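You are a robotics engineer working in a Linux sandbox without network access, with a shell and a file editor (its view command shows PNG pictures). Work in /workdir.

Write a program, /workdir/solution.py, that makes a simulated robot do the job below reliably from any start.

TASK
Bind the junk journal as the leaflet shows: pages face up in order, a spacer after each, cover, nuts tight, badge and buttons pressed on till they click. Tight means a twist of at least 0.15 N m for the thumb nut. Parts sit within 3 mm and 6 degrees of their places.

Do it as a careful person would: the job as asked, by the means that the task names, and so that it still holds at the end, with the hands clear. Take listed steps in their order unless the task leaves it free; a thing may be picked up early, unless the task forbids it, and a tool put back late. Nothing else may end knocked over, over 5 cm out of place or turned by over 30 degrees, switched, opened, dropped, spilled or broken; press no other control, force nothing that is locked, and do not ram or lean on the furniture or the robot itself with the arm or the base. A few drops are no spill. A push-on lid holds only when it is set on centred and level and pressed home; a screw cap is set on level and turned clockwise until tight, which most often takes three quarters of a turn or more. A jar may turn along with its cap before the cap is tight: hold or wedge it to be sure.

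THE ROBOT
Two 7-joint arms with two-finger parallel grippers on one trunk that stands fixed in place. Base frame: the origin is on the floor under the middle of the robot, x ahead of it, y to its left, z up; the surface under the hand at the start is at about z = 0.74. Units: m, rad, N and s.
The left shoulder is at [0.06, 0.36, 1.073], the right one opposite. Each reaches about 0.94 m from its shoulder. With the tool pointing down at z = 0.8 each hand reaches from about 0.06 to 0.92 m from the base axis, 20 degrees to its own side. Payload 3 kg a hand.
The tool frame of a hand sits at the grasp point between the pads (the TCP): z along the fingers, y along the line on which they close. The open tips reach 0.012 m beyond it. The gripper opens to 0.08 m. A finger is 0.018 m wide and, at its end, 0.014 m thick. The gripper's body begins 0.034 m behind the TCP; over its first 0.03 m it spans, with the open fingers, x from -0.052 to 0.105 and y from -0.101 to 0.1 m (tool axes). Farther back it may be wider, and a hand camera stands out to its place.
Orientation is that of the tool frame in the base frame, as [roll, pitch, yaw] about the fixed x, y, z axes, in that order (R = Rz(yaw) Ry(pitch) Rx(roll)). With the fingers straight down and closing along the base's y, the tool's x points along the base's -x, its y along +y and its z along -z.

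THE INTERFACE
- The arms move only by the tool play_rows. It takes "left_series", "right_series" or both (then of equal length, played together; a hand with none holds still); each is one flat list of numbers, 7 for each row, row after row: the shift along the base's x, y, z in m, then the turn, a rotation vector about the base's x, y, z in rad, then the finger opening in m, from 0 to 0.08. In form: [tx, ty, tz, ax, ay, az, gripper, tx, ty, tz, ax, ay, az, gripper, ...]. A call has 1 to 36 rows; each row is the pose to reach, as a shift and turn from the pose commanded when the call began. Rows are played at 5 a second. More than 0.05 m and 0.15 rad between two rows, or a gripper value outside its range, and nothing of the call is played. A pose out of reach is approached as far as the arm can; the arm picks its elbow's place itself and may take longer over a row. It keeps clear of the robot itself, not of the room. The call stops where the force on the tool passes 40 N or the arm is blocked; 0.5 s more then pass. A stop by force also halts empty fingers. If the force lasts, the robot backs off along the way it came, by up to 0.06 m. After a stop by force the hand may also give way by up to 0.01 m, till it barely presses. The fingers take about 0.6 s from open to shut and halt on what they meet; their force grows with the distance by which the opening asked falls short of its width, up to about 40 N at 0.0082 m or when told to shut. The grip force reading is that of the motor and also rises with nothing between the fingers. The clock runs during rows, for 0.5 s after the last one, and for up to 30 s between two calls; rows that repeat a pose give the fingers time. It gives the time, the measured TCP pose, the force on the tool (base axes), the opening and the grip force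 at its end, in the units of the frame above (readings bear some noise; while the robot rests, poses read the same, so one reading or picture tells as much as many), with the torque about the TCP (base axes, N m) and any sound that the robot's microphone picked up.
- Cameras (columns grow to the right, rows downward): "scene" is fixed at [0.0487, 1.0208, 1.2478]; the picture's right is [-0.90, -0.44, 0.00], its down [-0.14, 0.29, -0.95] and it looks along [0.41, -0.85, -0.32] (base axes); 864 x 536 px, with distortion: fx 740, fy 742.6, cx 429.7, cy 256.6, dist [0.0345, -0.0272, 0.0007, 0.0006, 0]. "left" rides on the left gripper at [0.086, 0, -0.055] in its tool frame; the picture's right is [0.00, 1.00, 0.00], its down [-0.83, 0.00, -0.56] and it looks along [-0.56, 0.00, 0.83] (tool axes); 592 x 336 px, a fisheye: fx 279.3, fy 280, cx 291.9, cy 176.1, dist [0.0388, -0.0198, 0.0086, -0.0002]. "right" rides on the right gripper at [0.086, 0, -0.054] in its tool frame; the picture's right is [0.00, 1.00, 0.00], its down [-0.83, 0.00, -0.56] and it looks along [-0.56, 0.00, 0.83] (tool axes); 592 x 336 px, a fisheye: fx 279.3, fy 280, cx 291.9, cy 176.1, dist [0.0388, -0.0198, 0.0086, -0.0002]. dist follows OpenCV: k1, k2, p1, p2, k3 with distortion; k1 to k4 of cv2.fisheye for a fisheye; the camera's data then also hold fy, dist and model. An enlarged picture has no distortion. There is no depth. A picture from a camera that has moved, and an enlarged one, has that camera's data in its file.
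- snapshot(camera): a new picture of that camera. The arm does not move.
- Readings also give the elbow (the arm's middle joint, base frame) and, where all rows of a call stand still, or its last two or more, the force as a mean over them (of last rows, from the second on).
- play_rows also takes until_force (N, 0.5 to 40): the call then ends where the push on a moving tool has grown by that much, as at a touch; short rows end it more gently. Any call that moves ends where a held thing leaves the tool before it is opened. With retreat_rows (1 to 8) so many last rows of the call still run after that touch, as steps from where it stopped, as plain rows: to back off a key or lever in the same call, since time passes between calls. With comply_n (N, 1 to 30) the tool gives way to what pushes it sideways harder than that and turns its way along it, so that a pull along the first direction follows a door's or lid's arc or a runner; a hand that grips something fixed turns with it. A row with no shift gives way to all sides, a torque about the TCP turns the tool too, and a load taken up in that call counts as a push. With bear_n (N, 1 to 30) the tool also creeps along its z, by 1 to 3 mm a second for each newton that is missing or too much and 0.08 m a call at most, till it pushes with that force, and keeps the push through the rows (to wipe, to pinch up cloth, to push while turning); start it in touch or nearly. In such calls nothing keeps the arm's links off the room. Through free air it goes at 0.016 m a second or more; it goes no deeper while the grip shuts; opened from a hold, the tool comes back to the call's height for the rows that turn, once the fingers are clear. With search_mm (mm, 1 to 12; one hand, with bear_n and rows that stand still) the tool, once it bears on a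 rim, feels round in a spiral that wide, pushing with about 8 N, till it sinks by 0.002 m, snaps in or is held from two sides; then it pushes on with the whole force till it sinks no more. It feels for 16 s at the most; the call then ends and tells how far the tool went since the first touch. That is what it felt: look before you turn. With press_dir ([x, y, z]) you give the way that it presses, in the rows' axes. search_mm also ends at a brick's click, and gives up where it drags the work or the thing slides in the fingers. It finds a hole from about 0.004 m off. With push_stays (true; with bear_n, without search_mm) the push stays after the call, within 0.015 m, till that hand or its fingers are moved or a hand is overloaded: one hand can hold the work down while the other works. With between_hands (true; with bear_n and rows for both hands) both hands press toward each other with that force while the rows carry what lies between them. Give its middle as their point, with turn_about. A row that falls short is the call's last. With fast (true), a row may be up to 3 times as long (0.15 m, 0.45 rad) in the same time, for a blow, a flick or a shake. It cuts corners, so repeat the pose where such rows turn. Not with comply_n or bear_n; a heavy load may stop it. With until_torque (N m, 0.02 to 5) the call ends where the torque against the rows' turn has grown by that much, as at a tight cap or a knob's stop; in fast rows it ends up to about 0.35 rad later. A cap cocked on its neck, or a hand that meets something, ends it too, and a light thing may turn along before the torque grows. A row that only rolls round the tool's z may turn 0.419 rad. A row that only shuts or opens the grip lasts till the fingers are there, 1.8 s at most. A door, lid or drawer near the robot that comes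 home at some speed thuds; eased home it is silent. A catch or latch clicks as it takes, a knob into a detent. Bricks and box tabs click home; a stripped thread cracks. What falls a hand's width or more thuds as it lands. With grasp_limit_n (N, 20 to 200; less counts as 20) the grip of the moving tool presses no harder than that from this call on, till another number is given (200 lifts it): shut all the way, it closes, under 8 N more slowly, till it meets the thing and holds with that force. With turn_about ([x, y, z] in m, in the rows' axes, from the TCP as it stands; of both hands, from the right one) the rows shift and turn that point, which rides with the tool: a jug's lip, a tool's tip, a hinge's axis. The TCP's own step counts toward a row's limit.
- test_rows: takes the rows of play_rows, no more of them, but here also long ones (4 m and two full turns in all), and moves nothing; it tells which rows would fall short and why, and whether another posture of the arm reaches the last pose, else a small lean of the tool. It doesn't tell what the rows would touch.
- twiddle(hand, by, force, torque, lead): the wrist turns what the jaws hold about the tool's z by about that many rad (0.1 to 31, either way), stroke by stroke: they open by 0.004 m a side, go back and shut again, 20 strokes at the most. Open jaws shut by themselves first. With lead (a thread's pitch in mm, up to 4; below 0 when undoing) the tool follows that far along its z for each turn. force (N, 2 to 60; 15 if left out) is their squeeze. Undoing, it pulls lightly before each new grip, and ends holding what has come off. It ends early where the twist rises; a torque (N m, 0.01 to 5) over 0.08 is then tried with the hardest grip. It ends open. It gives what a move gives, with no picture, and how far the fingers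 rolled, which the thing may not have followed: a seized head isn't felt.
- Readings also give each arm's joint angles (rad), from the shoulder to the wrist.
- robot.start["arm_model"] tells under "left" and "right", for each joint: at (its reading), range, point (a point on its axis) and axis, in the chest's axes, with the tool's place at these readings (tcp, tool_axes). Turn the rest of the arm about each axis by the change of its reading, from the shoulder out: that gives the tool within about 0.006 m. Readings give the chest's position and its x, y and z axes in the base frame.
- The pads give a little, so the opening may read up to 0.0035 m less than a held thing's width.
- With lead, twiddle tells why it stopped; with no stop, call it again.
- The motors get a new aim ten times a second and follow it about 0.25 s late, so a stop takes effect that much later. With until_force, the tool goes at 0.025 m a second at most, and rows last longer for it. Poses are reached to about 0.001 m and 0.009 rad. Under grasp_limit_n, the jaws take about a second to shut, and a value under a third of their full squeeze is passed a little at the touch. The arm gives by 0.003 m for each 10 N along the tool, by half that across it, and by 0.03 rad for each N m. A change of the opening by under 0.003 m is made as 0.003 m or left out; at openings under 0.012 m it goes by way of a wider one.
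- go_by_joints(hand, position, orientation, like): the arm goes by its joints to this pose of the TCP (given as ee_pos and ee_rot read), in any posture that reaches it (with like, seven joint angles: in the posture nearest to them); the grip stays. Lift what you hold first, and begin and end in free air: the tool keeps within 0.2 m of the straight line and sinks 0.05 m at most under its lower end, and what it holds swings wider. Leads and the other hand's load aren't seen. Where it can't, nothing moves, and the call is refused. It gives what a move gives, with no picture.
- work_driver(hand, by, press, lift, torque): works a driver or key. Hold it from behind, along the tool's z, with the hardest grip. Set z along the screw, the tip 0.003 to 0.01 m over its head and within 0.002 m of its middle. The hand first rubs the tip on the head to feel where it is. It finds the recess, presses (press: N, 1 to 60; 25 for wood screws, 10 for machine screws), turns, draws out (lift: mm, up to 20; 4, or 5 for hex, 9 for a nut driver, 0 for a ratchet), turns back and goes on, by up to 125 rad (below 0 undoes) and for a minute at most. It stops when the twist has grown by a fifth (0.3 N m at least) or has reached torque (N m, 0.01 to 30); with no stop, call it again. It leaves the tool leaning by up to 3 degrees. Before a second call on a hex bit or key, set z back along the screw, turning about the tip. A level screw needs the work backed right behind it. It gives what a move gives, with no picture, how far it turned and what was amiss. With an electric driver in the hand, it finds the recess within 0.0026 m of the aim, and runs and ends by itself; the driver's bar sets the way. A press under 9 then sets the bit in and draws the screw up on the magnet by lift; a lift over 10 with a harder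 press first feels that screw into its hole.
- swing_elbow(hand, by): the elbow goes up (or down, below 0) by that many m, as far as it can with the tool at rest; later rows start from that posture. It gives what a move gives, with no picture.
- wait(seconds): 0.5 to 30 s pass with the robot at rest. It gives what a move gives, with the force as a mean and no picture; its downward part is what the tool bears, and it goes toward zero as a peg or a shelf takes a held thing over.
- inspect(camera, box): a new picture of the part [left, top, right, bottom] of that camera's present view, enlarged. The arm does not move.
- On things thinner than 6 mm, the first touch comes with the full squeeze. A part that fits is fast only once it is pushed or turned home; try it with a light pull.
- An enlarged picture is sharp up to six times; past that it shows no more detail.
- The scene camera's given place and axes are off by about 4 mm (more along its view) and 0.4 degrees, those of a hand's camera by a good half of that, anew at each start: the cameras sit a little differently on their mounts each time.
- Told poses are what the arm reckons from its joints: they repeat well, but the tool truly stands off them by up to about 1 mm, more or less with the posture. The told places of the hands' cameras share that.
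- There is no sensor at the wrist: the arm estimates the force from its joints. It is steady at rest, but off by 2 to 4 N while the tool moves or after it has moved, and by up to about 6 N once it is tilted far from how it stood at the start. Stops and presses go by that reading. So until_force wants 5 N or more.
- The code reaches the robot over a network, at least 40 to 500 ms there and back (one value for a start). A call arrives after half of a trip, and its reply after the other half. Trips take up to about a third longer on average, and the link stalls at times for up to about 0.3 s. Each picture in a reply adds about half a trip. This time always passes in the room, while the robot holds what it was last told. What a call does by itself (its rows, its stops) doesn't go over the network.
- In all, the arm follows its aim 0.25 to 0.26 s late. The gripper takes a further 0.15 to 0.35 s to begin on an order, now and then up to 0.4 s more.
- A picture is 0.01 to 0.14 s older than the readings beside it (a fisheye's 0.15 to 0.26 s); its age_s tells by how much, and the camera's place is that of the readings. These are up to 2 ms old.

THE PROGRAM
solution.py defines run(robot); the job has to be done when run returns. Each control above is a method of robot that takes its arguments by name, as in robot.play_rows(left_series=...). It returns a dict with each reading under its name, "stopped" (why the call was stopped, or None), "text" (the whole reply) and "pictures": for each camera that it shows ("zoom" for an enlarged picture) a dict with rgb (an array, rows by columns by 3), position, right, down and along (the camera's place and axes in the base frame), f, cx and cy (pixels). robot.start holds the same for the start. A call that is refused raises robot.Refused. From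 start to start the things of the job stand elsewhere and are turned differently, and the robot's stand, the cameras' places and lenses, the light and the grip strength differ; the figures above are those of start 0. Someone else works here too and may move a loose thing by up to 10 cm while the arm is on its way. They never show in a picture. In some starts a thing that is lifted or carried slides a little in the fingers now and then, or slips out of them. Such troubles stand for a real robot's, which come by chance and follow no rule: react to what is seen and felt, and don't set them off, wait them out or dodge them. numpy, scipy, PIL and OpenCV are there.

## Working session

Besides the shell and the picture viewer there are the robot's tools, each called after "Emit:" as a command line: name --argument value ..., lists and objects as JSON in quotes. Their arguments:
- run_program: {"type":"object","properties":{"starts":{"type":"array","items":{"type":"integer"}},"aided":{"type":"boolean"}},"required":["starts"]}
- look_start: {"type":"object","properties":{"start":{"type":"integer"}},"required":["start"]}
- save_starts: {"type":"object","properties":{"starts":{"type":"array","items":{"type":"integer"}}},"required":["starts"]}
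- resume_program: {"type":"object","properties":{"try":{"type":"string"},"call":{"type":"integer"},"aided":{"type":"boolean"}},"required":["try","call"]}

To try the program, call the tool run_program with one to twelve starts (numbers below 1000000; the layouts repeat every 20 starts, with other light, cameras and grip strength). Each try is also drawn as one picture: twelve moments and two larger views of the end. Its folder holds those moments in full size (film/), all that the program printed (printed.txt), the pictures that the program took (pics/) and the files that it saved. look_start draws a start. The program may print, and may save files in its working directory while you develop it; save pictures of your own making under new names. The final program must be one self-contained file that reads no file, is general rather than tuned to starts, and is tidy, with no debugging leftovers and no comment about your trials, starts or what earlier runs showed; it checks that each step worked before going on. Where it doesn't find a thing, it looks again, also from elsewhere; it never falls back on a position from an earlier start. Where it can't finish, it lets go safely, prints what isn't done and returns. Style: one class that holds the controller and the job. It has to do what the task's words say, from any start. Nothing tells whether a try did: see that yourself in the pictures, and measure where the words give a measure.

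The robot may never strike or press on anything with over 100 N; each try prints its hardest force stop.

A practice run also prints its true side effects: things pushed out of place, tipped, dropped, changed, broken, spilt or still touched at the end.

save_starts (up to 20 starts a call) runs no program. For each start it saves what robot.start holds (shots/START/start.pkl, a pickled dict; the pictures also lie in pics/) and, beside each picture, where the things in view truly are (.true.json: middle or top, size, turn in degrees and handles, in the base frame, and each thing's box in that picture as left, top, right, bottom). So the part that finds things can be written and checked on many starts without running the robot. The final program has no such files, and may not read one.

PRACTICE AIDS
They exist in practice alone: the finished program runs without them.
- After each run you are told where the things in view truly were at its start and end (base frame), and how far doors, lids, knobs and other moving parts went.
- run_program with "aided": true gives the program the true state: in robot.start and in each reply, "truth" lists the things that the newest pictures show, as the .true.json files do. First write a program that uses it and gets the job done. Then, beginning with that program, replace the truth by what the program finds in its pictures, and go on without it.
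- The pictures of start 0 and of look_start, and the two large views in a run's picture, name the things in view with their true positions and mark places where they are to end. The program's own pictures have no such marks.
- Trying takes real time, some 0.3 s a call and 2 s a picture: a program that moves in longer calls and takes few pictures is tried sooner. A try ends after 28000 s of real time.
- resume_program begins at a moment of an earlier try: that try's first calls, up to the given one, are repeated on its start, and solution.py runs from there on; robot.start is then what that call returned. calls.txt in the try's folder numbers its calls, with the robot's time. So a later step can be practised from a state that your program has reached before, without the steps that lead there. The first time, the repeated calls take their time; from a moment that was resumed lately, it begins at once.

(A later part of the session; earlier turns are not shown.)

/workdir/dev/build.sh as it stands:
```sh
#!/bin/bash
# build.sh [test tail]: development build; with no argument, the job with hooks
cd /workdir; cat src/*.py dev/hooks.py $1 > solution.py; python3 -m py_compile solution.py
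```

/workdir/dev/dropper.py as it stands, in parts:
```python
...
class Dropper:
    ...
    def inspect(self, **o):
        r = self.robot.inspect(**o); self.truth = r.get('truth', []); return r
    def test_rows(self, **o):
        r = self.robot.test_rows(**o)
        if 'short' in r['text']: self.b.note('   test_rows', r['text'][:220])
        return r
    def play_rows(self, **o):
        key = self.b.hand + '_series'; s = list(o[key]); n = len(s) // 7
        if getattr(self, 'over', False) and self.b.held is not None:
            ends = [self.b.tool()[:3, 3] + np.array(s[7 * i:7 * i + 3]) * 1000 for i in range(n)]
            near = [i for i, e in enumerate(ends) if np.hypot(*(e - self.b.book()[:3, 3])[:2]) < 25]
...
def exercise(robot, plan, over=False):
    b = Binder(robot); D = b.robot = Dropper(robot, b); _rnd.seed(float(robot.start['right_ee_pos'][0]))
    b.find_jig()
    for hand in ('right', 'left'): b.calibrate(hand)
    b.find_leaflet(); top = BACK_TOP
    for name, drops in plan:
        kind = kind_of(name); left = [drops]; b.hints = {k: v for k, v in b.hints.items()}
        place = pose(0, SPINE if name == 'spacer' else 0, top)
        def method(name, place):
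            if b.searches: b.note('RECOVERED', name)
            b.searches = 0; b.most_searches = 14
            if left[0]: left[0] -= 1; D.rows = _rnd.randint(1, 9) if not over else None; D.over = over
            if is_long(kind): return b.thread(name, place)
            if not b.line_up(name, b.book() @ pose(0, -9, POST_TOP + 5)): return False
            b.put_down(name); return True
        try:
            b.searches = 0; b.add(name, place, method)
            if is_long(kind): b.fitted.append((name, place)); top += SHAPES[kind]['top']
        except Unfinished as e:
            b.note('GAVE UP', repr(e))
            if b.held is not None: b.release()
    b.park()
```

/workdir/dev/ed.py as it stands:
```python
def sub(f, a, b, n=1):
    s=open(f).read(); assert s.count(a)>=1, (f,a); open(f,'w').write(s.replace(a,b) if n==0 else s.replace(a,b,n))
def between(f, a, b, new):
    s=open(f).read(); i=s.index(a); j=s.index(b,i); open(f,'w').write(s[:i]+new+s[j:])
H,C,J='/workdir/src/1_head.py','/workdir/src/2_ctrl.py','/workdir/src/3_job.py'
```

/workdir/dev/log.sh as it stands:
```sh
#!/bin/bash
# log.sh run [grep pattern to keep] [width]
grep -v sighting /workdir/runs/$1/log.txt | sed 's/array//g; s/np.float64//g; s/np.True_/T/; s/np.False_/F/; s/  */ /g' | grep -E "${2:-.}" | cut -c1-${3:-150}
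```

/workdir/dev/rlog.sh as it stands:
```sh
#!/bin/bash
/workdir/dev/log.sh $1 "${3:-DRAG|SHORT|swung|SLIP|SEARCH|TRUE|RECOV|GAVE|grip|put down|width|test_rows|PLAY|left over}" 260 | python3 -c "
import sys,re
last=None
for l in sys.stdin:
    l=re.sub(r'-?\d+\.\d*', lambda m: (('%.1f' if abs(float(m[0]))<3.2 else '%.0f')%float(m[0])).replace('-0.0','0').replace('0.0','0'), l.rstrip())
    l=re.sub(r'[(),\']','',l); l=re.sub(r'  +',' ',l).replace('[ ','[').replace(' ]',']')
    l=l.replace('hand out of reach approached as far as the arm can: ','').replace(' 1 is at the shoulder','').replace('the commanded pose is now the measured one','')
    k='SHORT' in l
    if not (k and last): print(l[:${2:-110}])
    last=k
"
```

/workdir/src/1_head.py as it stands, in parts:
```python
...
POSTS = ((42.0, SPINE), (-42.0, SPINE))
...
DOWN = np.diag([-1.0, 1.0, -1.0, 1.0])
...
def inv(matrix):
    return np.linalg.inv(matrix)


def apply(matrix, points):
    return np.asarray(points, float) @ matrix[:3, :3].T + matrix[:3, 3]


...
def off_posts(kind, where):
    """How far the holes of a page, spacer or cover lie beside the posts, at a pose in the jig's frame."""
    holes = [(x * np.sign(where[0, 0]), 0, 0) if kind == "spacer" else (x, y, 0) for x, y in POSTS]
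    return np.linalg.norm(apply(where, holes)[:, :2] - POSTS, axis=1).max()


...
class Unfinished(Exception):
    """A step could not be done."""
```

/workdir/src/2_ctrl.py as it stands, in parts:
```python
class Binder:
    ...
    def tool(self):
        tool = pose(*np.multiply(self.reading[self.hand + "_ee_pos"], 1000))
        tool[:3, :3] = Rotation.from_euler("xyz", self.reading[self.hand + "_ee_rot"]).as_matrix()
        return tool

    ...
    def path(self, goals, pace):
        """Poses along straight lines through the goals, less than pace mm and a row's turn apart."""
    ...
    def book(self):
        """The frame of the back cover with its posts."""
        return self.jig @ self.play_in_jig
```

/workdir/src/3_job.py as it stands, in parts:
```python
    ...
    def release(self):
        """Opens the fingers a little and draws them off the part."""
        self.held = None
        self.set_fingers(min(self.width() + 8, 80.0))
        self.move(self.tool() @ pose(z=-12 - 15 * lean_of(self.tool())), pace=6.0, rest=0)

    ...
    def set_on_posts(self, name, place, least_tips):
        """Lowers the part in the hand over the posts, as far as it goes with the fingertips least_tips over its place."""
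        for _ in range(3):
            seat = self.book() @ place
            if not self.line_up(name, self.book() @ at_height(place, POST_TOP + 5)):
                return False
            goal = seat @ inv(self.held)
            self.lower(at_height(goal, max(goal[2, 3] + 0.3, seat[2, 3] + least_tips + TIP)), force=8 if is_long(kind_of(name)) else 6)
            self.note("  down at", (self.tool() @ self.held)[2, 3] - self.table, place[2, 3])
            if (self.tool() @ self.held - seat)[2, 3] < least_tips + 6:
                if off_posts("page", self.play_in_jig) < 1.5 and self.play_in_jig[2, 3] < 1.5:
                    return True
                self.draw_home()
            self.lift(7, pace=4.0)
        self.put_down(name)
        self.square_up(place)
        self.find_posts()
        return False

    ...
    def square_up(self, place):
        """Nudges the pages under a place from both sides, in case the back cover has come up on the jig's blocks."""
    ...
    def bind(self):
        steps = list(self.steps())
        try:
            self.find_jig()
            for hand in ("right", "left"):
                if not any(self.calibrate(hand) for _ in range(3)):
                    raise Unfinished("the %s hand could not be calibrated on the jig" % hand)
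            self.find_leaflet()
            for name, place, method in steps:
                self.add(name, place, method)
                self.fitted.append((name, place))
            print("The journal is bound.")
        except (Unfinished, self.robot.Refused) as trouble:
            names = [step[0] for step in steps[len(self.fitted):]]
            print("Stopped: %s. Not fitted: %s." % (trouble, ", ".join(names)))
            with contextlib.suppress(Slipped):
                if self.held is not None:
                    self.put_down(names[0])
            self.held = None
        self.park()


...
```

```bash
cd /workdir; cat > dev/astray.sh <<'E'
for s in $2; do echo == $s; dev/rlog.sh $1_start$s 70 "=====|DISPL|TRUE|FIND|DRAWN|down at|SLIP|seen|PUSH|GAVE|SQUARE|NEEDL" | sed -E 's/^\[[0-9]+ v[0-9]+\] //; s/seen\? [a-z]+ \[.*\]/seen/; s/TRUE blue/T/; s/down at ([0-9]+) [0-9]+/d\1/; s/SQUARE UP/SQ/; s/DRAWN HOME.*/DH/; s/FIND POSTS/FP/; s/\.0//g; s/===== spacer/=s/; s/===== /=/' | awk '{printf "%s | ", $0} END{print ""}' | sed 's/DISPLACED/\nDISPLACED/g' | cut -c1-${3:-700}; done
E
bash dev/astray.sh 030 "738 742 740 753 757 764" 620
```

```text
== 738
FP [-0.5 -0.3 0.3 0 0 0.1] [1 0.9] | =blue | d22 | seen 0.8 0.7 | 
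DISPLACED 0 7 0.3 | =s | T 0 8 26 -90 4 | d78 | T 1 8 26 -90 4 | d79 | d78 | SQ -0.9 | T 0 1 24 -90 0 | FP [0.1 -0.1 -0.1 0 0 0.1] [0.9 0.9] | =s | d28 | =red | T 1 1 24 -90 0 | d30 | seen 0.8 0.6 | 
DISPLACED -3 -6 1.1 | =s | T -3 -4 28 -88 4 | d77 | T -2 -5 28 -88 4 | d77 | d77 | SQ -0.1 | T -1 2 26 -90 1 | FP [-0.6 -0.7 -0.9 0 0 0.1] [0.8 0.7] | =s | d37 | SQ -0.1 | =yellow | T 0 2 24 -90 0 | d40 | T 1 2 24 -90 0 | seen 0.9 0.7 | NEEDLESS | SQ 0.1 | seen 0.9 0.7 | =s | d45 | =green | d47 | seen 0.9 0.7 | NEEDLESS | SQ 0.1 | seen 0.9 0.7 | =s | d54 | =purple | d56 | seen 0.9 0.7 | NEEDLESS | SQ -0.3 | seen 0.9 0.7 | =s | d63 | 
DISPLACED 0 -2 -0.4 | =cover | T -1 1 26 -88 2 | d63 | T -1 2 26 -89 2 | seen 0.7 0.6 | =nut | d76 | d75 | d72 | T -2 3 26 -91 2 | seen 0.8 0.6 | 
== 742
FP [0.3 0.5 -0.1 0 0 0.1] [1 0.9] | 
DISPLACED 0 3 0.2 | =blue | d25 | seen 0.8 0.5 | =s | T 1 0 26 -90 4 | d78 | d78 | d78 | SQ -0.2 | T 1 -1 24 -90 0 | FP [0.3 0.1 0.1 0 0 0.1] [1 1] | =s | d28 | =red | d30 | seen 0.8 0.6 | NEEDLESS | SQ -0.7 | T 1 0 24 -90 0 | seen 0.8 0.6 | =s | d37 | 
DISPLACED 0 5 -1.5 | =yellow | T 0 6 28 -92 0 | SLIPPED [0.3 0.2 102 0 0 0] stopped in row 9 left hand: the  | seen 0.4 0.2 | =yellow | T 0 13 28 -92 0 | d40 | seen 0.5 0.3 | SQ 9 | T 1 13 26 -92 5 | seen 0.4 0.3 | SLIPPED [0.5 -19 64 0 0 0] None | =yellow | PUSH DOWN False | T 1 13 26 -91 5 | d78 | d78 | d78 | SLIPPED [-149 -169 17 -0.1 0 0] stopped in row 7 right hand | =yellow | d79 | d78 | T 1 12 26 -91 5 | d79 | SQ 0 | T 0 -1 24 -90 0 | FP [0 -0.3 0 0 0 0.1] [1 1] | =yellow | d37 | seen 0.8 0.6 | =s | d44 | =green | T 1 -1 24 -90 0 | d48 | seen 0.9 0.7 | 
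DISPLACED 3 -6 -0.1 | =s | T 3 -5 28 -90 4 | d56 | =purple | T 2 -4 27 -89 4 | d57 | T 2 -2 27 -90 4 | seen 0.6 0.4 | SQ -0.4 | T 1 1 26 -90 1 | seen 0.6 0.5 | =s | T 1 0 26 -90 1 | d62 | =cover | T 2 0 26 -90 1 | d65 | seen 0.7 0.5 | =nut | d74 | T 5 -1 30 -90 5 | T 6 1 30 -89 5 | SLIPPED [-19 -84 79 0 0.1 -0.3] stopped in row 6 right han | =nut | T -2 -58 24 -138 4 | T -22 -58 23 -135 9 | T -112 -95 12 170 3 | T -108 -95 12 166 3 | T -103 -99 11 161 3 | T -79 -117 11 137 7 | T -79 -116 11 140 7 | T -78 -116 11 140 7 | T -84 -120 8 136 0 | GAVE UP time | 
== 740
FP [-0.2 -0.1 -1.8 0 0 0] [0.9 0.8] | =blue | d22 | seen 0.6 0.5 | SQ -0.1 | seen 0.8 0.6 | =s | T 1 -1 25 -90 0 | d28 | 
DISPLACED 0 -2 -1.2 | =red | T 0 -3 28 -91 4 | d71 | T 0 -3 28 -92 4 | T 0 -3 27 -91 4 | d72 | T 0 -2 27 -91 4 | =red | d75 | d73 | T 0 -1 27 -91 4 | d74 | SQ 0 | T 1 0 25 -90 0 | FP [0.4 0.3 0.9 0 0 0.1] [1 0.9] | =red | d32 | T 0 0 25 -90 0 | seen 0.8 0.7 | =s | d36 | 
DISPLACED 0 7 -1.2 | =yellow | T 1 7 27 -91 4 | d78 | d78 | d79 | SQ 0.5 | T 1 -2 25 -90 0 | FP [0 -0.2 -0.2 0 0 0] [1 0.9] | =yellow | d39 | seen 0.9 0.6 | NEEDLESS | SQ 0.3 | seen 0.8 0.6 | =s | d45 | =green | d47 | seen 0.8 0.7 | NEEDLESS | SQ -0.4 | seen 0.9 0.7 | =s | d54 | =purple | d56 | seen 0.9 0.8 | 
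DISPLACED 0 -4 1.4 | =s | T 1 -5 27 -88 4 | d75 | T 1 -4 27 -89 4 | d75 | T 1 -5 27 -89 4 | d75 | SQ 0.5 | T 1 -2 25 -90 0 | FP [0.1 -0.5 0.6 0 0 0.1] [1 0.9] | =s | d63 | =cover | d65 | seen 0.8 0.6 | =nut | d71 | T 1 -1 25 -90 0 | seen 1 0.7 | 
== 753
FP [0.1 0.3 -0.1 0 0 0.1] [0.9 0.9] | =blue | d22 | seen 0.8 0.6 | 
DISPLACED 0 -4 -1.6 | =s | T 0 -3 27 -92 4 | d67 | T 2 -1 27 -91 4 | =s | d30 | =red | T 1 -2 27 -90 4 | d31 | T 0 -1 26 -90 4 | seen 0.7 0.5 | NEEDLESS | SQ -0.2 | T 0 1 24 -90 0 | seen 0.9 0.6 | =s | d36 | 
DISPLACED 3 7 -0.3 | =yellow | T 0 4 27 -94 2 | d77 | T 0 3 26 -93 2 | d77 | d77 | SQ 0 | T 0 -1 24 -90 0 | FP [-0.2 -0.4 0.6 0 0 0.1] [1 0.9] | =yellow | d39 | seen 0.8 0.6 | NEEDLESS | SQ 0 | seen 0.8 0.6 | =s | d45 | =green | T 1 -1 24 -90 0 | d47 | seen 0.9 0.6 | =s | SLIPPED [-42 54 100 0 0 0] stopped in row 6 left hand: the h | =s | d53 | =purple | T 0 -1 24 -90 0 | SLIPPED [0.3 -4 72 0 0 0] stopped in row 7 right hand: the  | T 0 0 24 -90 0 | seen 0.9 0.7 | 
DISPLACED 0 -2 -1.5 | =s | T 1 -1 28 -91 0 | d74 | T 0 -1 28 -91 0 | d73 | T 1 -1 28 -92 0 | =s | d65 | SQ -0.4 | =cover | T 0 0 24 -90 0 | d63 | seen 0.9 0.8 | =nut | d71 | seen 0.9 0.7 | 
== 757
FP [0.3 0.3 0.5 0 0 0.1] [1 0.9] | =blue | SLIPPED [-0.4 -6 41 0 0 0] stopped in row 15 left hand: the  | seen 0.8 0.6 | =s | T 0 1 23 -90 0 | d28 | 
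DISPLACED 0 -2 -1.6 | =red | T 0 -3 25 -91 4 | d33 | T 0 -1 25 -89 4 | seen 0.7 0.5 | =s | d37 | =yellow | T 0 0 25 -90 4 | d75 | d75 | T 0 -1 25 -90 4 | d75 | SQ -0.7 | T 0 0 23 -90 0 | FP [0.1 -0.2 0.7 0 0 0.1] [1 0.9] | =yellow | d40 | seen 0.8 0.7 | 
DISPLACED 0 -4 -1.2 | =s | T 0 -4 25 -91 4 | d46 | =green | T 0 -3 25 -90 4 | d48 | T 0 -2 25 -90 4 | seen 0.8 0.6 | 
DISPLACED 3 3 1.4 | =s | T 3 2 25 -87 2 | d74 | d78 | =s | d72 | T 3 3 25 -87 2 | =s | d77 | d78 | d78 | SQ 0.2 | T 3 0 25 -90 2 | FP [1.5 -0.1 1.6 0 0 -0.1] [0.8 1] | =s | d55 | DH | T 0 0 23 -90 0 | d54 | =purple | d55 | seen 0.9 0.7 | NEEDLESS | SQ 0.6 | seen 0.9 0.7 | =s | d63 | =cover | d64 | seen 0.8 0.7 | NEEDLESS | SQ -0.1 | seen 0.8 0.7 | =nut | d71 | T 0 0 23 -89 0 | seen 0.9 0.6 | 
== 764
FP [0.3 0 -0.1 0 0 0.1] [0.9 1] | 
DISPLACED 3 3 1.4 | =blue | d78 | d78 | d78 | SQ 0.2 | FP [3 2.8 1.8 0 0 0.8] [0.8 1] | =blue | d25 | DH | d22 | seen 0.8 0.6 | NEEDLESS | SQ 0.1 | T -1 -1 24 -90 0 | seen 0.8 0.6 | =s | d29 | =red | d30 | seen 0.8 0.7 | =s | d36 | =yellow | d39 | seen 0.9 0.7 | =s | d45 | 
DISPLACED 0 7 0.8 | =green | T 0 6 28 -89 0 | d78 | d78 | d78 | SQ -0.2 | T 0 -1 26 -90 1 | FP [-0.8 -0.1 1.8 0 0 0.1] [1 1] | =green | d48 | DH | T -1 -1 24 -90 0 | d47 | seen 0.9 0.7 | NEEDLESS | SQ -0.2 | T -1 0 24 -90 0 | seen 0.9 0.7 | =s | d53 | =purple | d57 | seen 0.9 0.7 | 
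DISPLACED 0 5 0.2 | =s | T -2 4 27 -89 4 | d78 | T -1 4 26 -90 4 | d76 | T -1 3 26 -89 4 | d63 | SQ -0.4 | SLIPPED [0.1 -19 87 0 0 0] None | =s | T -1 1 26 -90 4 | PUSH DOWN False | PUSH DOWN True | =cover | d75 | T -1 2 26 -91 4 | d77 | d77 | SQ -0.3 | T -1 -1 24 -90 0 | FP [0.2 -0.5 0.4 0 0 0.1] [1 1] | =cover | d64 | seen 0.9 0.8 | =nut | d71 | seen 0.9 0.7 | 
```

```bash
cd /workdir; python3 - <<'E'
import sys; sys.path.insert(0,'dev')
from ed import *
sub(J,'''            if (self.tool() @ self.held - seat)[2, 3] < least_tips + 6:
''','''            # A nut that is over the tip of its post may have caught the thread, and would lift the book.
            if (self.tool() @ self.held - seat)[2, 3] < (8.5 if name == "nut" else least_tips + 6):
''')
sub(J,'''                if off_posts("page", self.play_in_jig) < 1.5 and self.play_in_jig[2, 3] < 1.5:
''','''                if name == "nut" or (off_posts("page", self.play_in_jig) < 1.5 and self.play_in_jig[2, 3] < 1.5):
''')
sub(J,'''                self.fitted.append((name, place))
''','''                self.fitted.append((name, place))
                if name == "cover" and self.upset:
                    self.square_up(place)
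''')
sub('dev/dropper.py','''        r = self.robot.inspect(**o); self.truth = r.get('truth', []); return r
''','''        r = self.robot.inspect(**o); self.truth = r.get('truth', [])
        if self.b.reading['t'] > 1900: raise Unfinished('time')
        for t in self.truth:
            if t['name'] == 'blue page' and self.b.fitted:
                cur = (tuple(apply(inv(self.b.jig_for['right']), np.array(t['centre']) * 1000).round().tolist()), t['yaw'], t['tilt'])
                if t['tilt'] != getattr(self, 'last', 0): self.b.note('    TRUE blue', cur)
                self.last = t['tilt']
        return r
''')
sub('dev/dropper.py','''            if b.held is not None: b.release()
''','''            if b.held is not None: b.release()
            if over or 'time' in repr(e): break
''')
sub('dev/dropper.py','b.most_searches = 14','b.most_searches = 20')
E
cat > dev/t_drop2.py <<'E'
def run(robot):
    exercise(robot, [('blue', 1), ('spacer', 1), ('red', 1), ('spacer', 0), ('yellow', 1), ('spacer', 1), ('green', 1), ('spacer', 0), ('purple', 1), ('spacer', 1), ('cover', 1)], over=True)
E
sed -i 's/< 25\]/< 30]/' dev/dropper.py; dev/build.sh "dev/dropper.py dev/t_drop2.py"
```

```text
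(no output)
```

Emit:
run_program --starts '[762,764,765,767,769,772,775,778]' --aided true

```text
start 762: the program ran to its end; ended at 1912 s after 885 calls; force stops 7, the hardest at 86 N; side effects: tj back tipped; picture: runs/031_start762/film.png
truly, at the start (base frame, m): blue page middle [0.559, 0.175, 0.758], turned -86.0 degrees; spacer strip middle [0.405, 0.275, 0.757], turned -90.0 degrees; red page middle [0.566, -0.186, 0.758], turned -88.0 degrees; spacer strip middle [0.405, 0.225, 0.757], turned -90.0 degrees; yellow page middle [0.558, 0.086, 0.758], turned -90.0 degrees; spacer strip middle [0.405, 0.175, 0.757], turned -90.0 degrees; green page middle [0.574, 0.257, 0.758], turned -86.0 degrees; spacer strip middle [0.405, 0.125, 0.757], turned -90.0 degrees; purple page middle [0.577, -0.359, 0.758], turned -91.0 degrees; spacer strip middle [0.405, 0.075, 0.757], turned -90.0 degrees; front cover middle [0.554, -0.276, 0.758], turned -86.0 degrees; thumb nut middle [0.317, -0.019, 0.746], turned 22.0 degrees; thumb nut middle [0.364, -0.377, 0.746], turned -71.0 degrees; mask badge middle [0.333, -0.132, 0.744], turned -173.0 degrees; bone button middle [0.413, -0.355, 0.744], turned -29.0 degrees; bone button middle [0.399, -0.056, 0.744], turned 82.0 degrees
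truly, at the end (base frame, m): blue page middle [0.332, -0.191, 0.744], turned -111.0 degrees; spacer strip middle [0.531, 0.04, 0.743], turned 94.0 degrees; red page middle [0.533, -0.086, 0.779], turned 90.0 degrees; spacer strip middle [0.534, -0.083, 0.798], turned 90.0 degrees; yellow page middle [0.534, -0.076, 0.782], turned 90.0 degrees; spacer strip middle [0.405, 0.175, 0.757], turned -90.0 degrees; green page middle [0.574, 0.257, 0.758], turned -86.0 degrees; spacer strip middle [0.405, 0.125, 0.757], turned -90.0 degrees; purple page middle [0.577, -0.359, 0.758], turned -91.0 degrees; spacer strip middle [0.532, -0.127, 0.743], turned 83.0 degrees; front cover middle [0.554, -0.276, 0.758], turned -86.0 degrees; thumb nut middle [0.317, -0.019, 0.746], turned 22.0 degrees; thumb nut middle [0.364, -0.377, 0.746], turned -71.0 degrees; mask badge middle [0.333, -0.132, 0.744], turned -173.0 degrees; bone button middle [0.413, -0.355, 0.744], turned -29.0 degrees; bone button middle [0.399, -0.056, 0.744], turned 82.0 degrees

start 764: the program ran to its end; ended at 1066 s after 585 calls; force stops 0; side effects: none; picture: runs/031_start764/film.png
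truly, at the start (base frame, m): blue page middle [0.62, 0.067, 0.758], turned -89.0 degrees; spacer strip middle [0.455, 0.175, 0.757], turned -90.0 degrees; red page middle [0.616, -0.285, 0.758], turned -86.0 degrees; spacer strip middle [0.455, 0.125, 0.757], turned -90.0 degrees; yellow page middle [0.629, -0.011, 0.758], turned -88.0 degrees; spacer strip middle [0.455, 0.075, 0.757], turned -90.0 degrees; green page middle [0.62, 0.165, 0.758], turned -90.0 degrees; spacer strip middle [0.455, 0.025, 0.757], turned -90.0 degrees; purple page middle [0.62, -0.465, 0.758], turned -90.0 degrees; spacer strip middle [0.455, -0.025, 0.757], turned -90.0 degrees; front cover middle [0.624, -0.368, 0.758], turned -92.0 degrees; thumb nut middle [0.4, -0.474, 0.746], turned -149.0 degrees; thumb nut middle [0.481, -0.26, 0.746], turned -131.0 degrees; mask badge middle [0.438, -0.345, 0.744], turned 103.0 degrees; bone button middle [0.362, -0.138, 0.744], turned 102.0 degrees; bone button middle [0.372, -0.404, 0.744], turned 21.0 degrees
truly, at the end (base frame, m): blue page middle [0.58, -0.15, 0.764], turned -90.0 degrees; spacer strip middle [0.58, -0.131, 0.765], turned -90.0 degrees; red page middle [0.581, -0.15, 0.772], turned -90.0 degrees; spacer strip middle [0.58, -0.131, 0.799], turned -90.0 degrees; yellow page middle [0.58, -0.151, 0.781], turned -90.0 degrees; spacer strip middle [0.581, -0.132, 0.774], turned -91.0 degrees; green page middle [0.58, -0.15, 0.789], turned -90.0 degrees; spacer strip middle [0.581, -0.132, 0.782], turned -90.0 degrees; purple page middle [0.58, -0.15, 0.797], turned -90.0 degrees; spacer strip middle [0.58, -0.132, 0.79], turned -90.0 degrees; front cover middle [0.58, -0.15, 0.806], turned -90.0 degrees; thumb nut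 middle [0.4, -0.474, 0.746], turned -149.0 degrees; thumb nut middle [0.494, -0.264, 0.746], turned -127.0 degrees; mask badge middle [0.438, -0.345, 0.744], turned 103.0 degrees; bone button middle [0.362, -0.138, 0.744], turned 102.0 degrees; bone button middle [0.372, -0.404, 0.744], turned 21.0 degrees

start 765: the program ran to its end; ended at 1906 s after 963 calls; force stops 0; side effects: none; picture: runs/031_start765/film.png
truly, at the start (base frame, m): blue page middle [0.52, 0.224, 0.758], turned -94.0 degrees; spacer strip middle [0.355, 0.325, 0.757], turned -90.0 degrees; red page middle [0.508, -0.141, 0.758], turned -83.0 degrees; spacer strip middle [0.355, 0.275, 0.757], turned -90.0 degrees; yellow page middle [0.516, 0.132, 0.758], turned -81.0 degrees; spacer strip middle [0.355, 0.225, 0.757], turned -90.0 degrees; green page middle [0.53, 0.308, 0.758], turned -91.0 degrees; spacer strip middle [0.355, 0.188, 0.748], turned -89.0 degrees; purple page middle [0.534, -0.316, 0.758], turned -88.0 degrees; spacer strip middle [0.355, 0.125, 0.757], turned -90.0 degrees; front cover middle [0.518, -0.226, 0.758], turned -87.0 degrees; thumb nut middle [0.495, -0.423, 0.746], turned -137.0 degrees; thumb nut middle [0.386, -0.406, 0.746], turned -59.0 degrees; mask badge middle [0.327, -0.023, 0.744], turned 60.0 degrees; bone button middle [0.438, -0.375, 0.744], turned 144.0 degrees; bone button middle [0.378, -0.179, 0.744], turned 141.0 degrees
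truly, at the end (base frame, m): blue page middle [0.484, 0.003, 0.766], turned -88.0 degrees; spacer strip middle [0.484, 0.022, 0.768], turned -88.0 degrees; red page middle [0.484, 0.002, 0.774], turned -87.0 degrees; spacer strip middle [0.483, 0.021, 0.784], turned -88.0 degrees; yellow page middle [0.483, 0.002, 0.783], turned -88.0 degrees; spacer strip middle [0.483, 0.021, 0.776], turned -88.0 degrees; green page middle [0.484, 0.002, 0.791], turned -87.0 degrees; spacer strip middle [0.382, -0.002, 0.775], turned 100.0 degrees; purple page middle [0.484, 0.001, 0.799], turned -87.0 degrees; spacer strip middle [0.483, 0.02, 0.793], turned -87.0 degrees; front cover middle [0.518, -0.226, 0.758], turned -87.0 degrees; thumb nut middle [0.495, -0.423, 0.746], turned -137.0 degrees; thumb nut middle [0.386, -0.406, 0.746], turned -59.0 degrees; mask badge middle [0.325, -0.024, 0.744], turned 62.0 degrees; bone button middle [0.438, -0.375, 0.744], turned 144.0 degrees; bone button middle [0.336, -0.257, 0.744], turned 144.0 degrees

start 767: the program ran to its end; ended at 1174 s after 643 calls; force stops 3, the hardest at 40 N; side effects: none; picture: runs/031_start767/film.png
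truly, at the start (base frame, m): blue page middle [0.574, 0.069, 0.758], turned -89.0 degrees; spacer strip middle [0.405, 0.175, 0.757], turned -90.0 degrees; red page middle [0.569, -0.281, 0.758], turned -89.0 degrees; spacer strip middle [0.405, 0.125, 0.757], turned -90.0 degrees; yellow page middle [0.558, -0.008, 0.758], turned -91.0 degrees; spacer strip middle [0.405, 0.075, 0.757], turned -90.0 degrees; green page middle [0.567, 0.169, 0.758], turned -96.0 degrees; spacer strip middle [0.405, 0.025, 0.757], turned -90.0 degrees; purple page middle [0.578, -0.466, 0.758], turned -93.0 degrees; spacer strip middle [0.405, -0.025, 0.757], turned -90.0 degrees; front cover middle [0.555, -0.373, 0.758], turned -83.0 degrees; thumb nut middle [0.388, -0.438, 0.746], turned -49.0 degrees; thumb nut middle [0.449, -0.251, 0.746], turned 12.0 degrees; mask badge middle [0.445, -0.368, 0.744], turned -18.0 degrees; bone button middle [0.57, -0.557, 0.744], turned -45.0 degrees; bone button middle [0.385, -0.249, 0.744], turned 132.0 degrees
truly, at the end (base frame, m): blue page middle [0.531, -0.149, 0.764], turned -90.0 degrees; spacer strip middle [0.53, -0.131, 0.799], turned 90.0 degrees; red page middle [0.531, -0.149, 0.772], turned -90.0 degrees; spacer strip middle [0.53, -0.13, 0.774], turned -90.0 degrees; yellow page middle [0.53, -0.149, 0.781], turned -90.0 degrees; spacer strip middle [0.531, -0.131, 0.79], turned -90.0 degrees; green page middle [0.53, -0.15, 0.789], turned -90.0 degrees; spacer strip middle [0.53, -0.13, 0.782], turned -90.0 degrees; purple page middle [0.53, -0.15, 0.797], turned -90.0 degrees; spacer strip middle [0.53, -0.13, 0.765], turned -90.0 degrees; front cover middle [0.531, -0.149, 0.806], turned -90.0 degrees; thumb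 nut middle [0.388, -0.438, 0.746], turned -49.0 degrees; thumb nut middle [0.449, -0.251, 0.746], turned 12.0 degrees; mask badge middle [0.445, -0.368, 0.744], turned -18.0 degrees; bone button middle [0.57, -0.557, 0.744], turned -45.0 degrees; bone button middle [0.385, -0.249, 0.744], turned 132.0 degrees

start 769: the program ran to its end; ended at 1075 s after 523 calls; force stops 0; side effects: none; picture: runs/031_start769/film.png
truly, at the start (base frame, m): blue page middle [0.57, 0.175, 0.758], turned -90.0 degrees; spacer strip middle [0.405, 0.275, 0.757], turned -90.0 degrees; red page middle [0.563, -0.19, 0.758], turned -89.0 degrees; spacer strip middle [0.405, 0.225, 0.757], turned -90.0 degrees; yellow page middle [0.561, 0.09, 0.758], turned -96.0 degrees; spacer strip middle [0.405, 0.175, 0.757], turned -90.0 degrees; green page middle [0.584, 0.256, 0.758], turned -87.0 degrees; spacer strip middle [0.405, 0.125, 0.757], turned -90.0 degrees; purple page middle [0.569, -0.361, 0.758], turned -89.0 degrees; spacer strip middle [0.405, 0.075, 0.757], turned -90.0 degrees; front cover middle [0.563, -0.274, 0.758], turned -80.0 degrees; thumb nut middle [0.339, -0.09, 0.746], turned -35.0 degrees; thumb nut middle [0.402, -0.005, 0.746], turned -125.0 degrees; mask badge middle [0.435, -0.147, 0.744], turned -178.0 degrees; bone button middle [0.336, -0.254, 0.744], turned 146.0 degrees; bone button middle [0.678, -0.343, 0.744], turned 178.0 degrees
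truly, at the end (base frame, m): blue page middle [0.529, -0.05, 0.764], turned -90.0 degrees; spacer strip middle [0.53, -0.031, 0.799], turned 90.0 degrees; red page middle [0.529, -0.05, 0.772], turned -90.0 degrees; spacer strip middle [0.529, -0.031, 0.774], turned -90.0 degrees; yellow page middle [0.529, -0.049, 0.781], turned -90.0 degrees; spacer strip middle [0.53, -0.031, 0.79], turned -91.0 degrees; green page middle [0.53, -0.049, 0.789], turned -90.0 degrees; spacer strip middle [0.53, -0.031, 0.782], turned -90.0 degrees; purple page middle [0.53, -0.05, 0.797], turned -91.0 degrees; spacer strip middle [0.53, -0.031, 0.765], turned -90.0 degrees; front cover middle [0.53, -0.05, 0.806], turned -90.0 degrees; thumb nut middle [0.339, -0.09, 0.746], turned -35.0 degrees; thumb nut middle [0.402, -0.005, 0.746], turned -125.0 degrees; mask badge middle [0.435, -0.147, 0.744], turned -178.0 degrees; bone button middle [0.336, -0.254, 0.744], turned 146.0 degrees; bone button middle [0.678, -0.343, 0.744], turned 178.0 degrees

start 772: the program ran to its end; ended at 1656 s after 760 calls; force stops 1, the hardest at 40 N; side effects: none; picture: runs/031_start772/film.png
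truly, at the start (base frame, m): blue page middle [0.557, 0.133, 0.758], turned -92.0 degrees; spacer strip middle [0.405, 0.225, 0.757], turned -90.0 degrees; red page middle [0.574, -0.231, 0.758], turned -87.0 degrees; spacer strip middle [0.405, 0.175, 0.757], turned -90.0 degrees; yellow page middle [0.581, 0.044, 0.758], turned -87.0 degrees; spacer strip middle [0.405, 0.125, 0.757], turned -90.0 degrees; green page middle [0.57, 0.215, 0.758], turned -90.0 degrees; spacer strip middle [0.405, 0.075, 0.757], turned -90.0 degrees; purple page middle [0.57, -0.415, 0.758], turned -90.0 degrees; spacer strip middle [0.405, 0.025, 0.757], turned -90.0 degrees; front cover middle [0.562, -0.328, 0.758], turned -81.0 degrees; thumb nut middle [0.347, -0.324, 0.746], turned -1.0 degrees; thumb nut middle [0.396, -0.08, 0.746], turned -117.0 degrees; mask badge middle [0.325, -0.233, 0.744], turned -174.0 degrees; bone button middle [0.651, -0.091, 0.744], turned -14.0 degrees; bone button middle [0.371, -0.276, 0.744], turned 173.0 degrees
truly, at the end (base frame, m): blue page middle [0.53, -0.1, 0.764], turned -90.0 degrees; spacer strip middle [0.53, -0.081, 0.765], turned 91.0 degrees; red page middle [0.531, -0.1, 0.772], turned -90.0 degrees; spacer strip middle [0.53, -0.081, 0.782], turned -90.0 degrees; yellow page middle [0.53, -0.101, 0.781], turned -90.0 degrees; spacer strip middle [0.53, -0.082, 0.799], turned -91.0 degrees; green page middle [0.53, -0.1, 0.789], turned -90.0 degrees; spacer strip middle [0.531, -0.082, 0.79], turned -91.0 degrees; purple page middle [0.531, -0.101, 0.797], turned -91.0 degrees; spacer strip middle [0.53, -0.082, 0.774], turned -90.0 degrees; front cover middle [0.53, -0.1, 0.806], turned -90.0 degrees; thumb nut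 middle [0.347, -0.324, 0.746], turned -2.0 degrees; thumb nut middle [0.396, -0.08, 0.746], turned -117.0 degrees; mask badge middle [0.325, -0.233, 0.744], turned -174.0 degrees; bone button middle [0.651, -0.091, 0.744], turned -14.0 degrees; bone button middle [0.374, -0.281, 0.744], turned 160.0 degrees

start 775: the program ran to its end; ended at 1013 s after 563 calls; force stops 3, the hardest at 40 N; side effects: none; picture: runs/031_start775/film.png
truly, at the start (base frame, m): blue page middle [0.566, 0.125, 0.758], turned -96.0 degrees; spacer strip middle [0.405, 0.225, 0.757], turned -90.0 degrees; red page middle [0.565, -0.232, 0.758], turned -89.0 degrees; spacer strip middle [0.405, 0.175, 0.757], turned -90.0 degrees; yellow page middle [0.57, 0.035, 0.758], turned -90.0 degrees; spacer strip middle [0.405, 0.125, 0.757], turned -90.0 degrees; green page middle [0.556, 0.211, 0.758], turned -91.0 degrees; spacer strip middle [0.405, 0.075, 0.757], turned -90.0 degrees; purple page middle [0.572, -0.409, 0.758], turned -82.0 degrees; spacer strip middle [0.405, 0.025, 0.757], turned -90.0 degrees; front cover middle [0.576, -0.316, 0.758], turned -88.0 degrees; thumb nut middle [0.316, -0.058, 0.746], turned 127.0 degrees; thumb nut middle [0.669, -0.134, 0.746], turned 60.0 degrees; mask badge middle [0.451, -0.207, 0.744], turned 177.0 degrees; bone button middle [0.41, -0.11, 0.744], turned 30.0 degrees; bone button middle [0.33, -0.127, 0.744], turned 126.0 degrees
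truly, at the end (base frame, m): blue page middle [0.53, -0.1, 0.764], turned -90.0 degrees; spacer strip middle [0.531, -0.08, 0.765], turned -90.0 degrees; red page middle [0.53, -0.1, 0.772], turned -90.0 degrees; spacer strip middle [0.53, -0.081, 0.782], turned -91.0 degrees; yellow page middle [0.531, -0.099, 0.781], turned -90.0 degrees; spacer strip middle [0.53, -0.081, 0.799], turned -90.0 degrees; green page middle [0.53, -0.1, 0.789], turned -91.0 degrees; spacer strip middle [0.53, -0.081, 0.79], turned -91.0 degrees; purple page middle [0.53, -0.1, 0.797], turned -91.0 degrees; spacer strip middle [0.531, -0.081, 0.774], turned -90.0 degrees; front cover middle [0.53, -0.1, 0.806], turned -90.0 degrees; thumb nut middle [0.316, -0.058, 0.746], turned 127.0 degrees; thumb nut middle [0.669, -0.134, 0.746], turned 60.0 degrees; mask badge middle [0.45, -0.212, 0.744], turned -176.0 degrees; bone button middle [0.41, -0.11, 0.744], turned 30.0 degrees; bone button middle [0.33, -0.127, 0.744], turned 126.0 degrees

start 778: the program ran to its end; ended at 1908 s after 782 calls; force stops 0; side effects: none; picture: runs/031_start778/film.png
truly, at the start (base frame, m): blue page middle [0.755, 0.181, 0.758], turned -94.0 degrees; spacer strip middle [0.605, 0.275, 0.757], turned -90.0 degrees; red page middle [0.755, -0.187, 0.758], turned -85.0 degrees; spacer strip middle [0.605, 0.225, 0.757], turned -90.0 degrees; yellow page middle [0.778, 0.08, 0.758], turned -85.0 degrees; spacer strip middle [0.605, 0.175, 0.757], turned -90.0 degrees; green page middle [0.76, 0.272, 0.758], turned -89.0 degrees; spacer strip middle [0.605, 0.125, 0.757], turned -90.0 degrees; purple page middle [0.786, -0.361, 0.758], turned -96.0 degrees; spacer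 strip middle [0.605, 0.075, 0.757], turned -90.0 degrees; front cover middle [0.773, -0.27, 0.758], turned -95.0 degrees; thumb nut middle [0.518, -0.003, 0.746], turned 100.0 degrees; thumb nut middle [0.526, -0.307, 0.746], turned 38.0 degrees; mask badge middle [0.609, -0.093, 0.744], turned 80.0 degrees; bone button middle [0.808, -0.453, 0.744], turned -48.0 degrees; bone button middle [0.591, -0.032, 0.744], turned 54.0 degrees
truly, at the end (base frame, m): blue page middle [0.73, -0.05, 0.764], turned -90.0 degrees; spacer strip middle [0.605, 0.275, 0.757], turned -90.0 degrees; red page middle [0.733, -0.043, 0.79], turned 91.0 degrees; spacer strip middle [0.605, 0.225, 0.757], turned -90.0 degrees; yellow page middle [0.778, 0.08, 0.758], turned -85.0 degrees; spacer strip middle [0.605, 0.175, 0.757], turned -90.0 degrees; green page middle [0.76, 0.272, 0.758], turned -89.0 degrees; spacer strip middle [0.605, 0.125, 0.757], turned -90.0 degrees; purple page middle [0.786, -0.361, 0.758], turned -96.0 degrees; spacer strip middle [0.73, -0.03, 0.765], turned -90.0 degrees; front cover middle [0.773, -0.27, 0.758], turned -95.0 degrees; thumb nut middle [0.518, -0.003, 0.746], turned 100.0 degrees; thumb nut middle [0.526, -0.307, 0.746], turned 38.0 degrees; mask badge middle [0.609, -0.093, 0.744], turned 80.0 degrees; bone button middle [0.808, -0.453, 0.744], turned -48.0 degrees; bone button middle [0.591, -0.032, 0.744], turned 54.0 degrees
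```

```bash
cd /workdir; cat > dev/drops.sh <<'E'
for s in $2; do echo == $s; dev/rlog.sh $1_start$s 70 "=====|TRUE|FIND|DRAWN|down at|SLIP|seen|PUSH|GAVE|SQUARE|grip|DRAG|HANDOVER|touch" | sed -E 's/^\[([0-9]+) v[0-9]+\] ===== /\n\1 =/; s/^\[[0-9]+ v[0-9]+\] //; s/seen\? [a-z]+ \[.*\] ([0-9.]+) .*/seen \1/; s/TRUE blue/TB/; s/TRUE at/T/; s/ yaw/ y/; s/ err.*//; s/REJECTED/REJ/; s/down at ([0-9]+) [0-9]+/d\1/; s/SQUARE UP/SQ/; s/DRAWN HOME.*/DH/; s/FIND POSTS/FP/; s/\.[0-9]//g; s/SLIPPED.*/SLIP/; s/grip \[(.*)\] ([0-9]+) (T|F)[a-z]* ([0-9]+).*/g\2\3\4/; s/PUSH DOWN /PD/' | awk 'NF==0{printf "\n"; next}{printf "%s | ", $0} END{print ""}' | cut -c1-${3:-300}; done
E
bash dev/drops.sh 031 "762 778" 330
```

```text
== 762
touch 0 | touch 0 | 
70 =blue | g56T0 | SLIP | seen 0 | 
97 =blue | T [-0 -1 67] tilt 29 y -92 REJ | T [-0 -1 67] tilt 29 y -92 REJ | T [-0 -1 67] tilt 29 y -92 REJ | T [-0 -1 67] tilt 29 y -92 | T [-0 0 66] tilt 29 y -92 | g56T1 | d21 | seen 0 | SQ -0 | seen 0 | touch 0 | 
273 =spacer | TB 7 -71 5 93 167 | g14T6 | SLIP | seen 0 | 
302 =spacer | T [1 90 3] tilt 180 y 94 | g14T2 | T [-126 276 16] tilt 0 y -90 | g14T0 | d29 | touch 0 | 
406 =red | g56T4 | SLIP | seen 0 | 
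440 =red | T [0 -0 54] tilt 58 y -90 | g42F17 | T [0 -0 54] tilt 59 y -90 | g26F30 | T [0 -0 54] tilt 59 y -90 | g42F56 | DRAG [-30 0 0] [-25 -1 64 0 -0 1] | T [-9 6 56] tilt 70 y -74 | g42F32 | T [-149 -181 4] tilt 0 y -92 | g56T0 | d29 | seen 0 | 
667 =spacer | T [-125 126 16] tilt 0 y -90 | g14T4 | d37 | touch -0 | 
724 =yellow | T [-0 2 23] tilt 0 y -90 REJ | T [-0 0 24] tilt 0 y -90 | g56F94 | DRAG [-70 -2 0] [-19 -73 21 0 0 1] | TB -46 -73 4 88 180 | T [-0 0 24] tilt 0 y -90 | g56F37 | HANDOVER right [42 25 -15 -2 -0 0] 55 | touch 27 [0 -0 -0] stopped in row 2 left hand: the f | TB -197 -142 4 -111 0 | T [4 -26 42] tilt 109 y 90 REJ | T 
== 778
touch -0 | touch -0 | 
79 =blue | g56T0 | SLIP | seen 0 | 
113 =spacer | TB 0 0 24 -90 0 | g14T2 | SLIP | seen 0 | 
147 =red | g56T0 | SLIP | seen 0 | 
209 =red | T [-1 -1 54] tilt 58 y -90 REJ | T [-1 -1 54] tilt 58 y -90 | g42F17 | T [-2 2 55] tilt 64 y -90 | g26F45 | T [-2 1 55] tilt 62 y -90 REJ | T [-2 1 55] tilt 62 y -90 REJ | T [-2 1 55] tilt 62 y -90 | g42F54 | DRAG [30 -0 0] [23 1 65 0 -0 1] | T [2 6 50] tilt 92 y 91 REJ | T [2 6 50] tilt 92 y 91 REJ | T [2 6 50] tilt 
```

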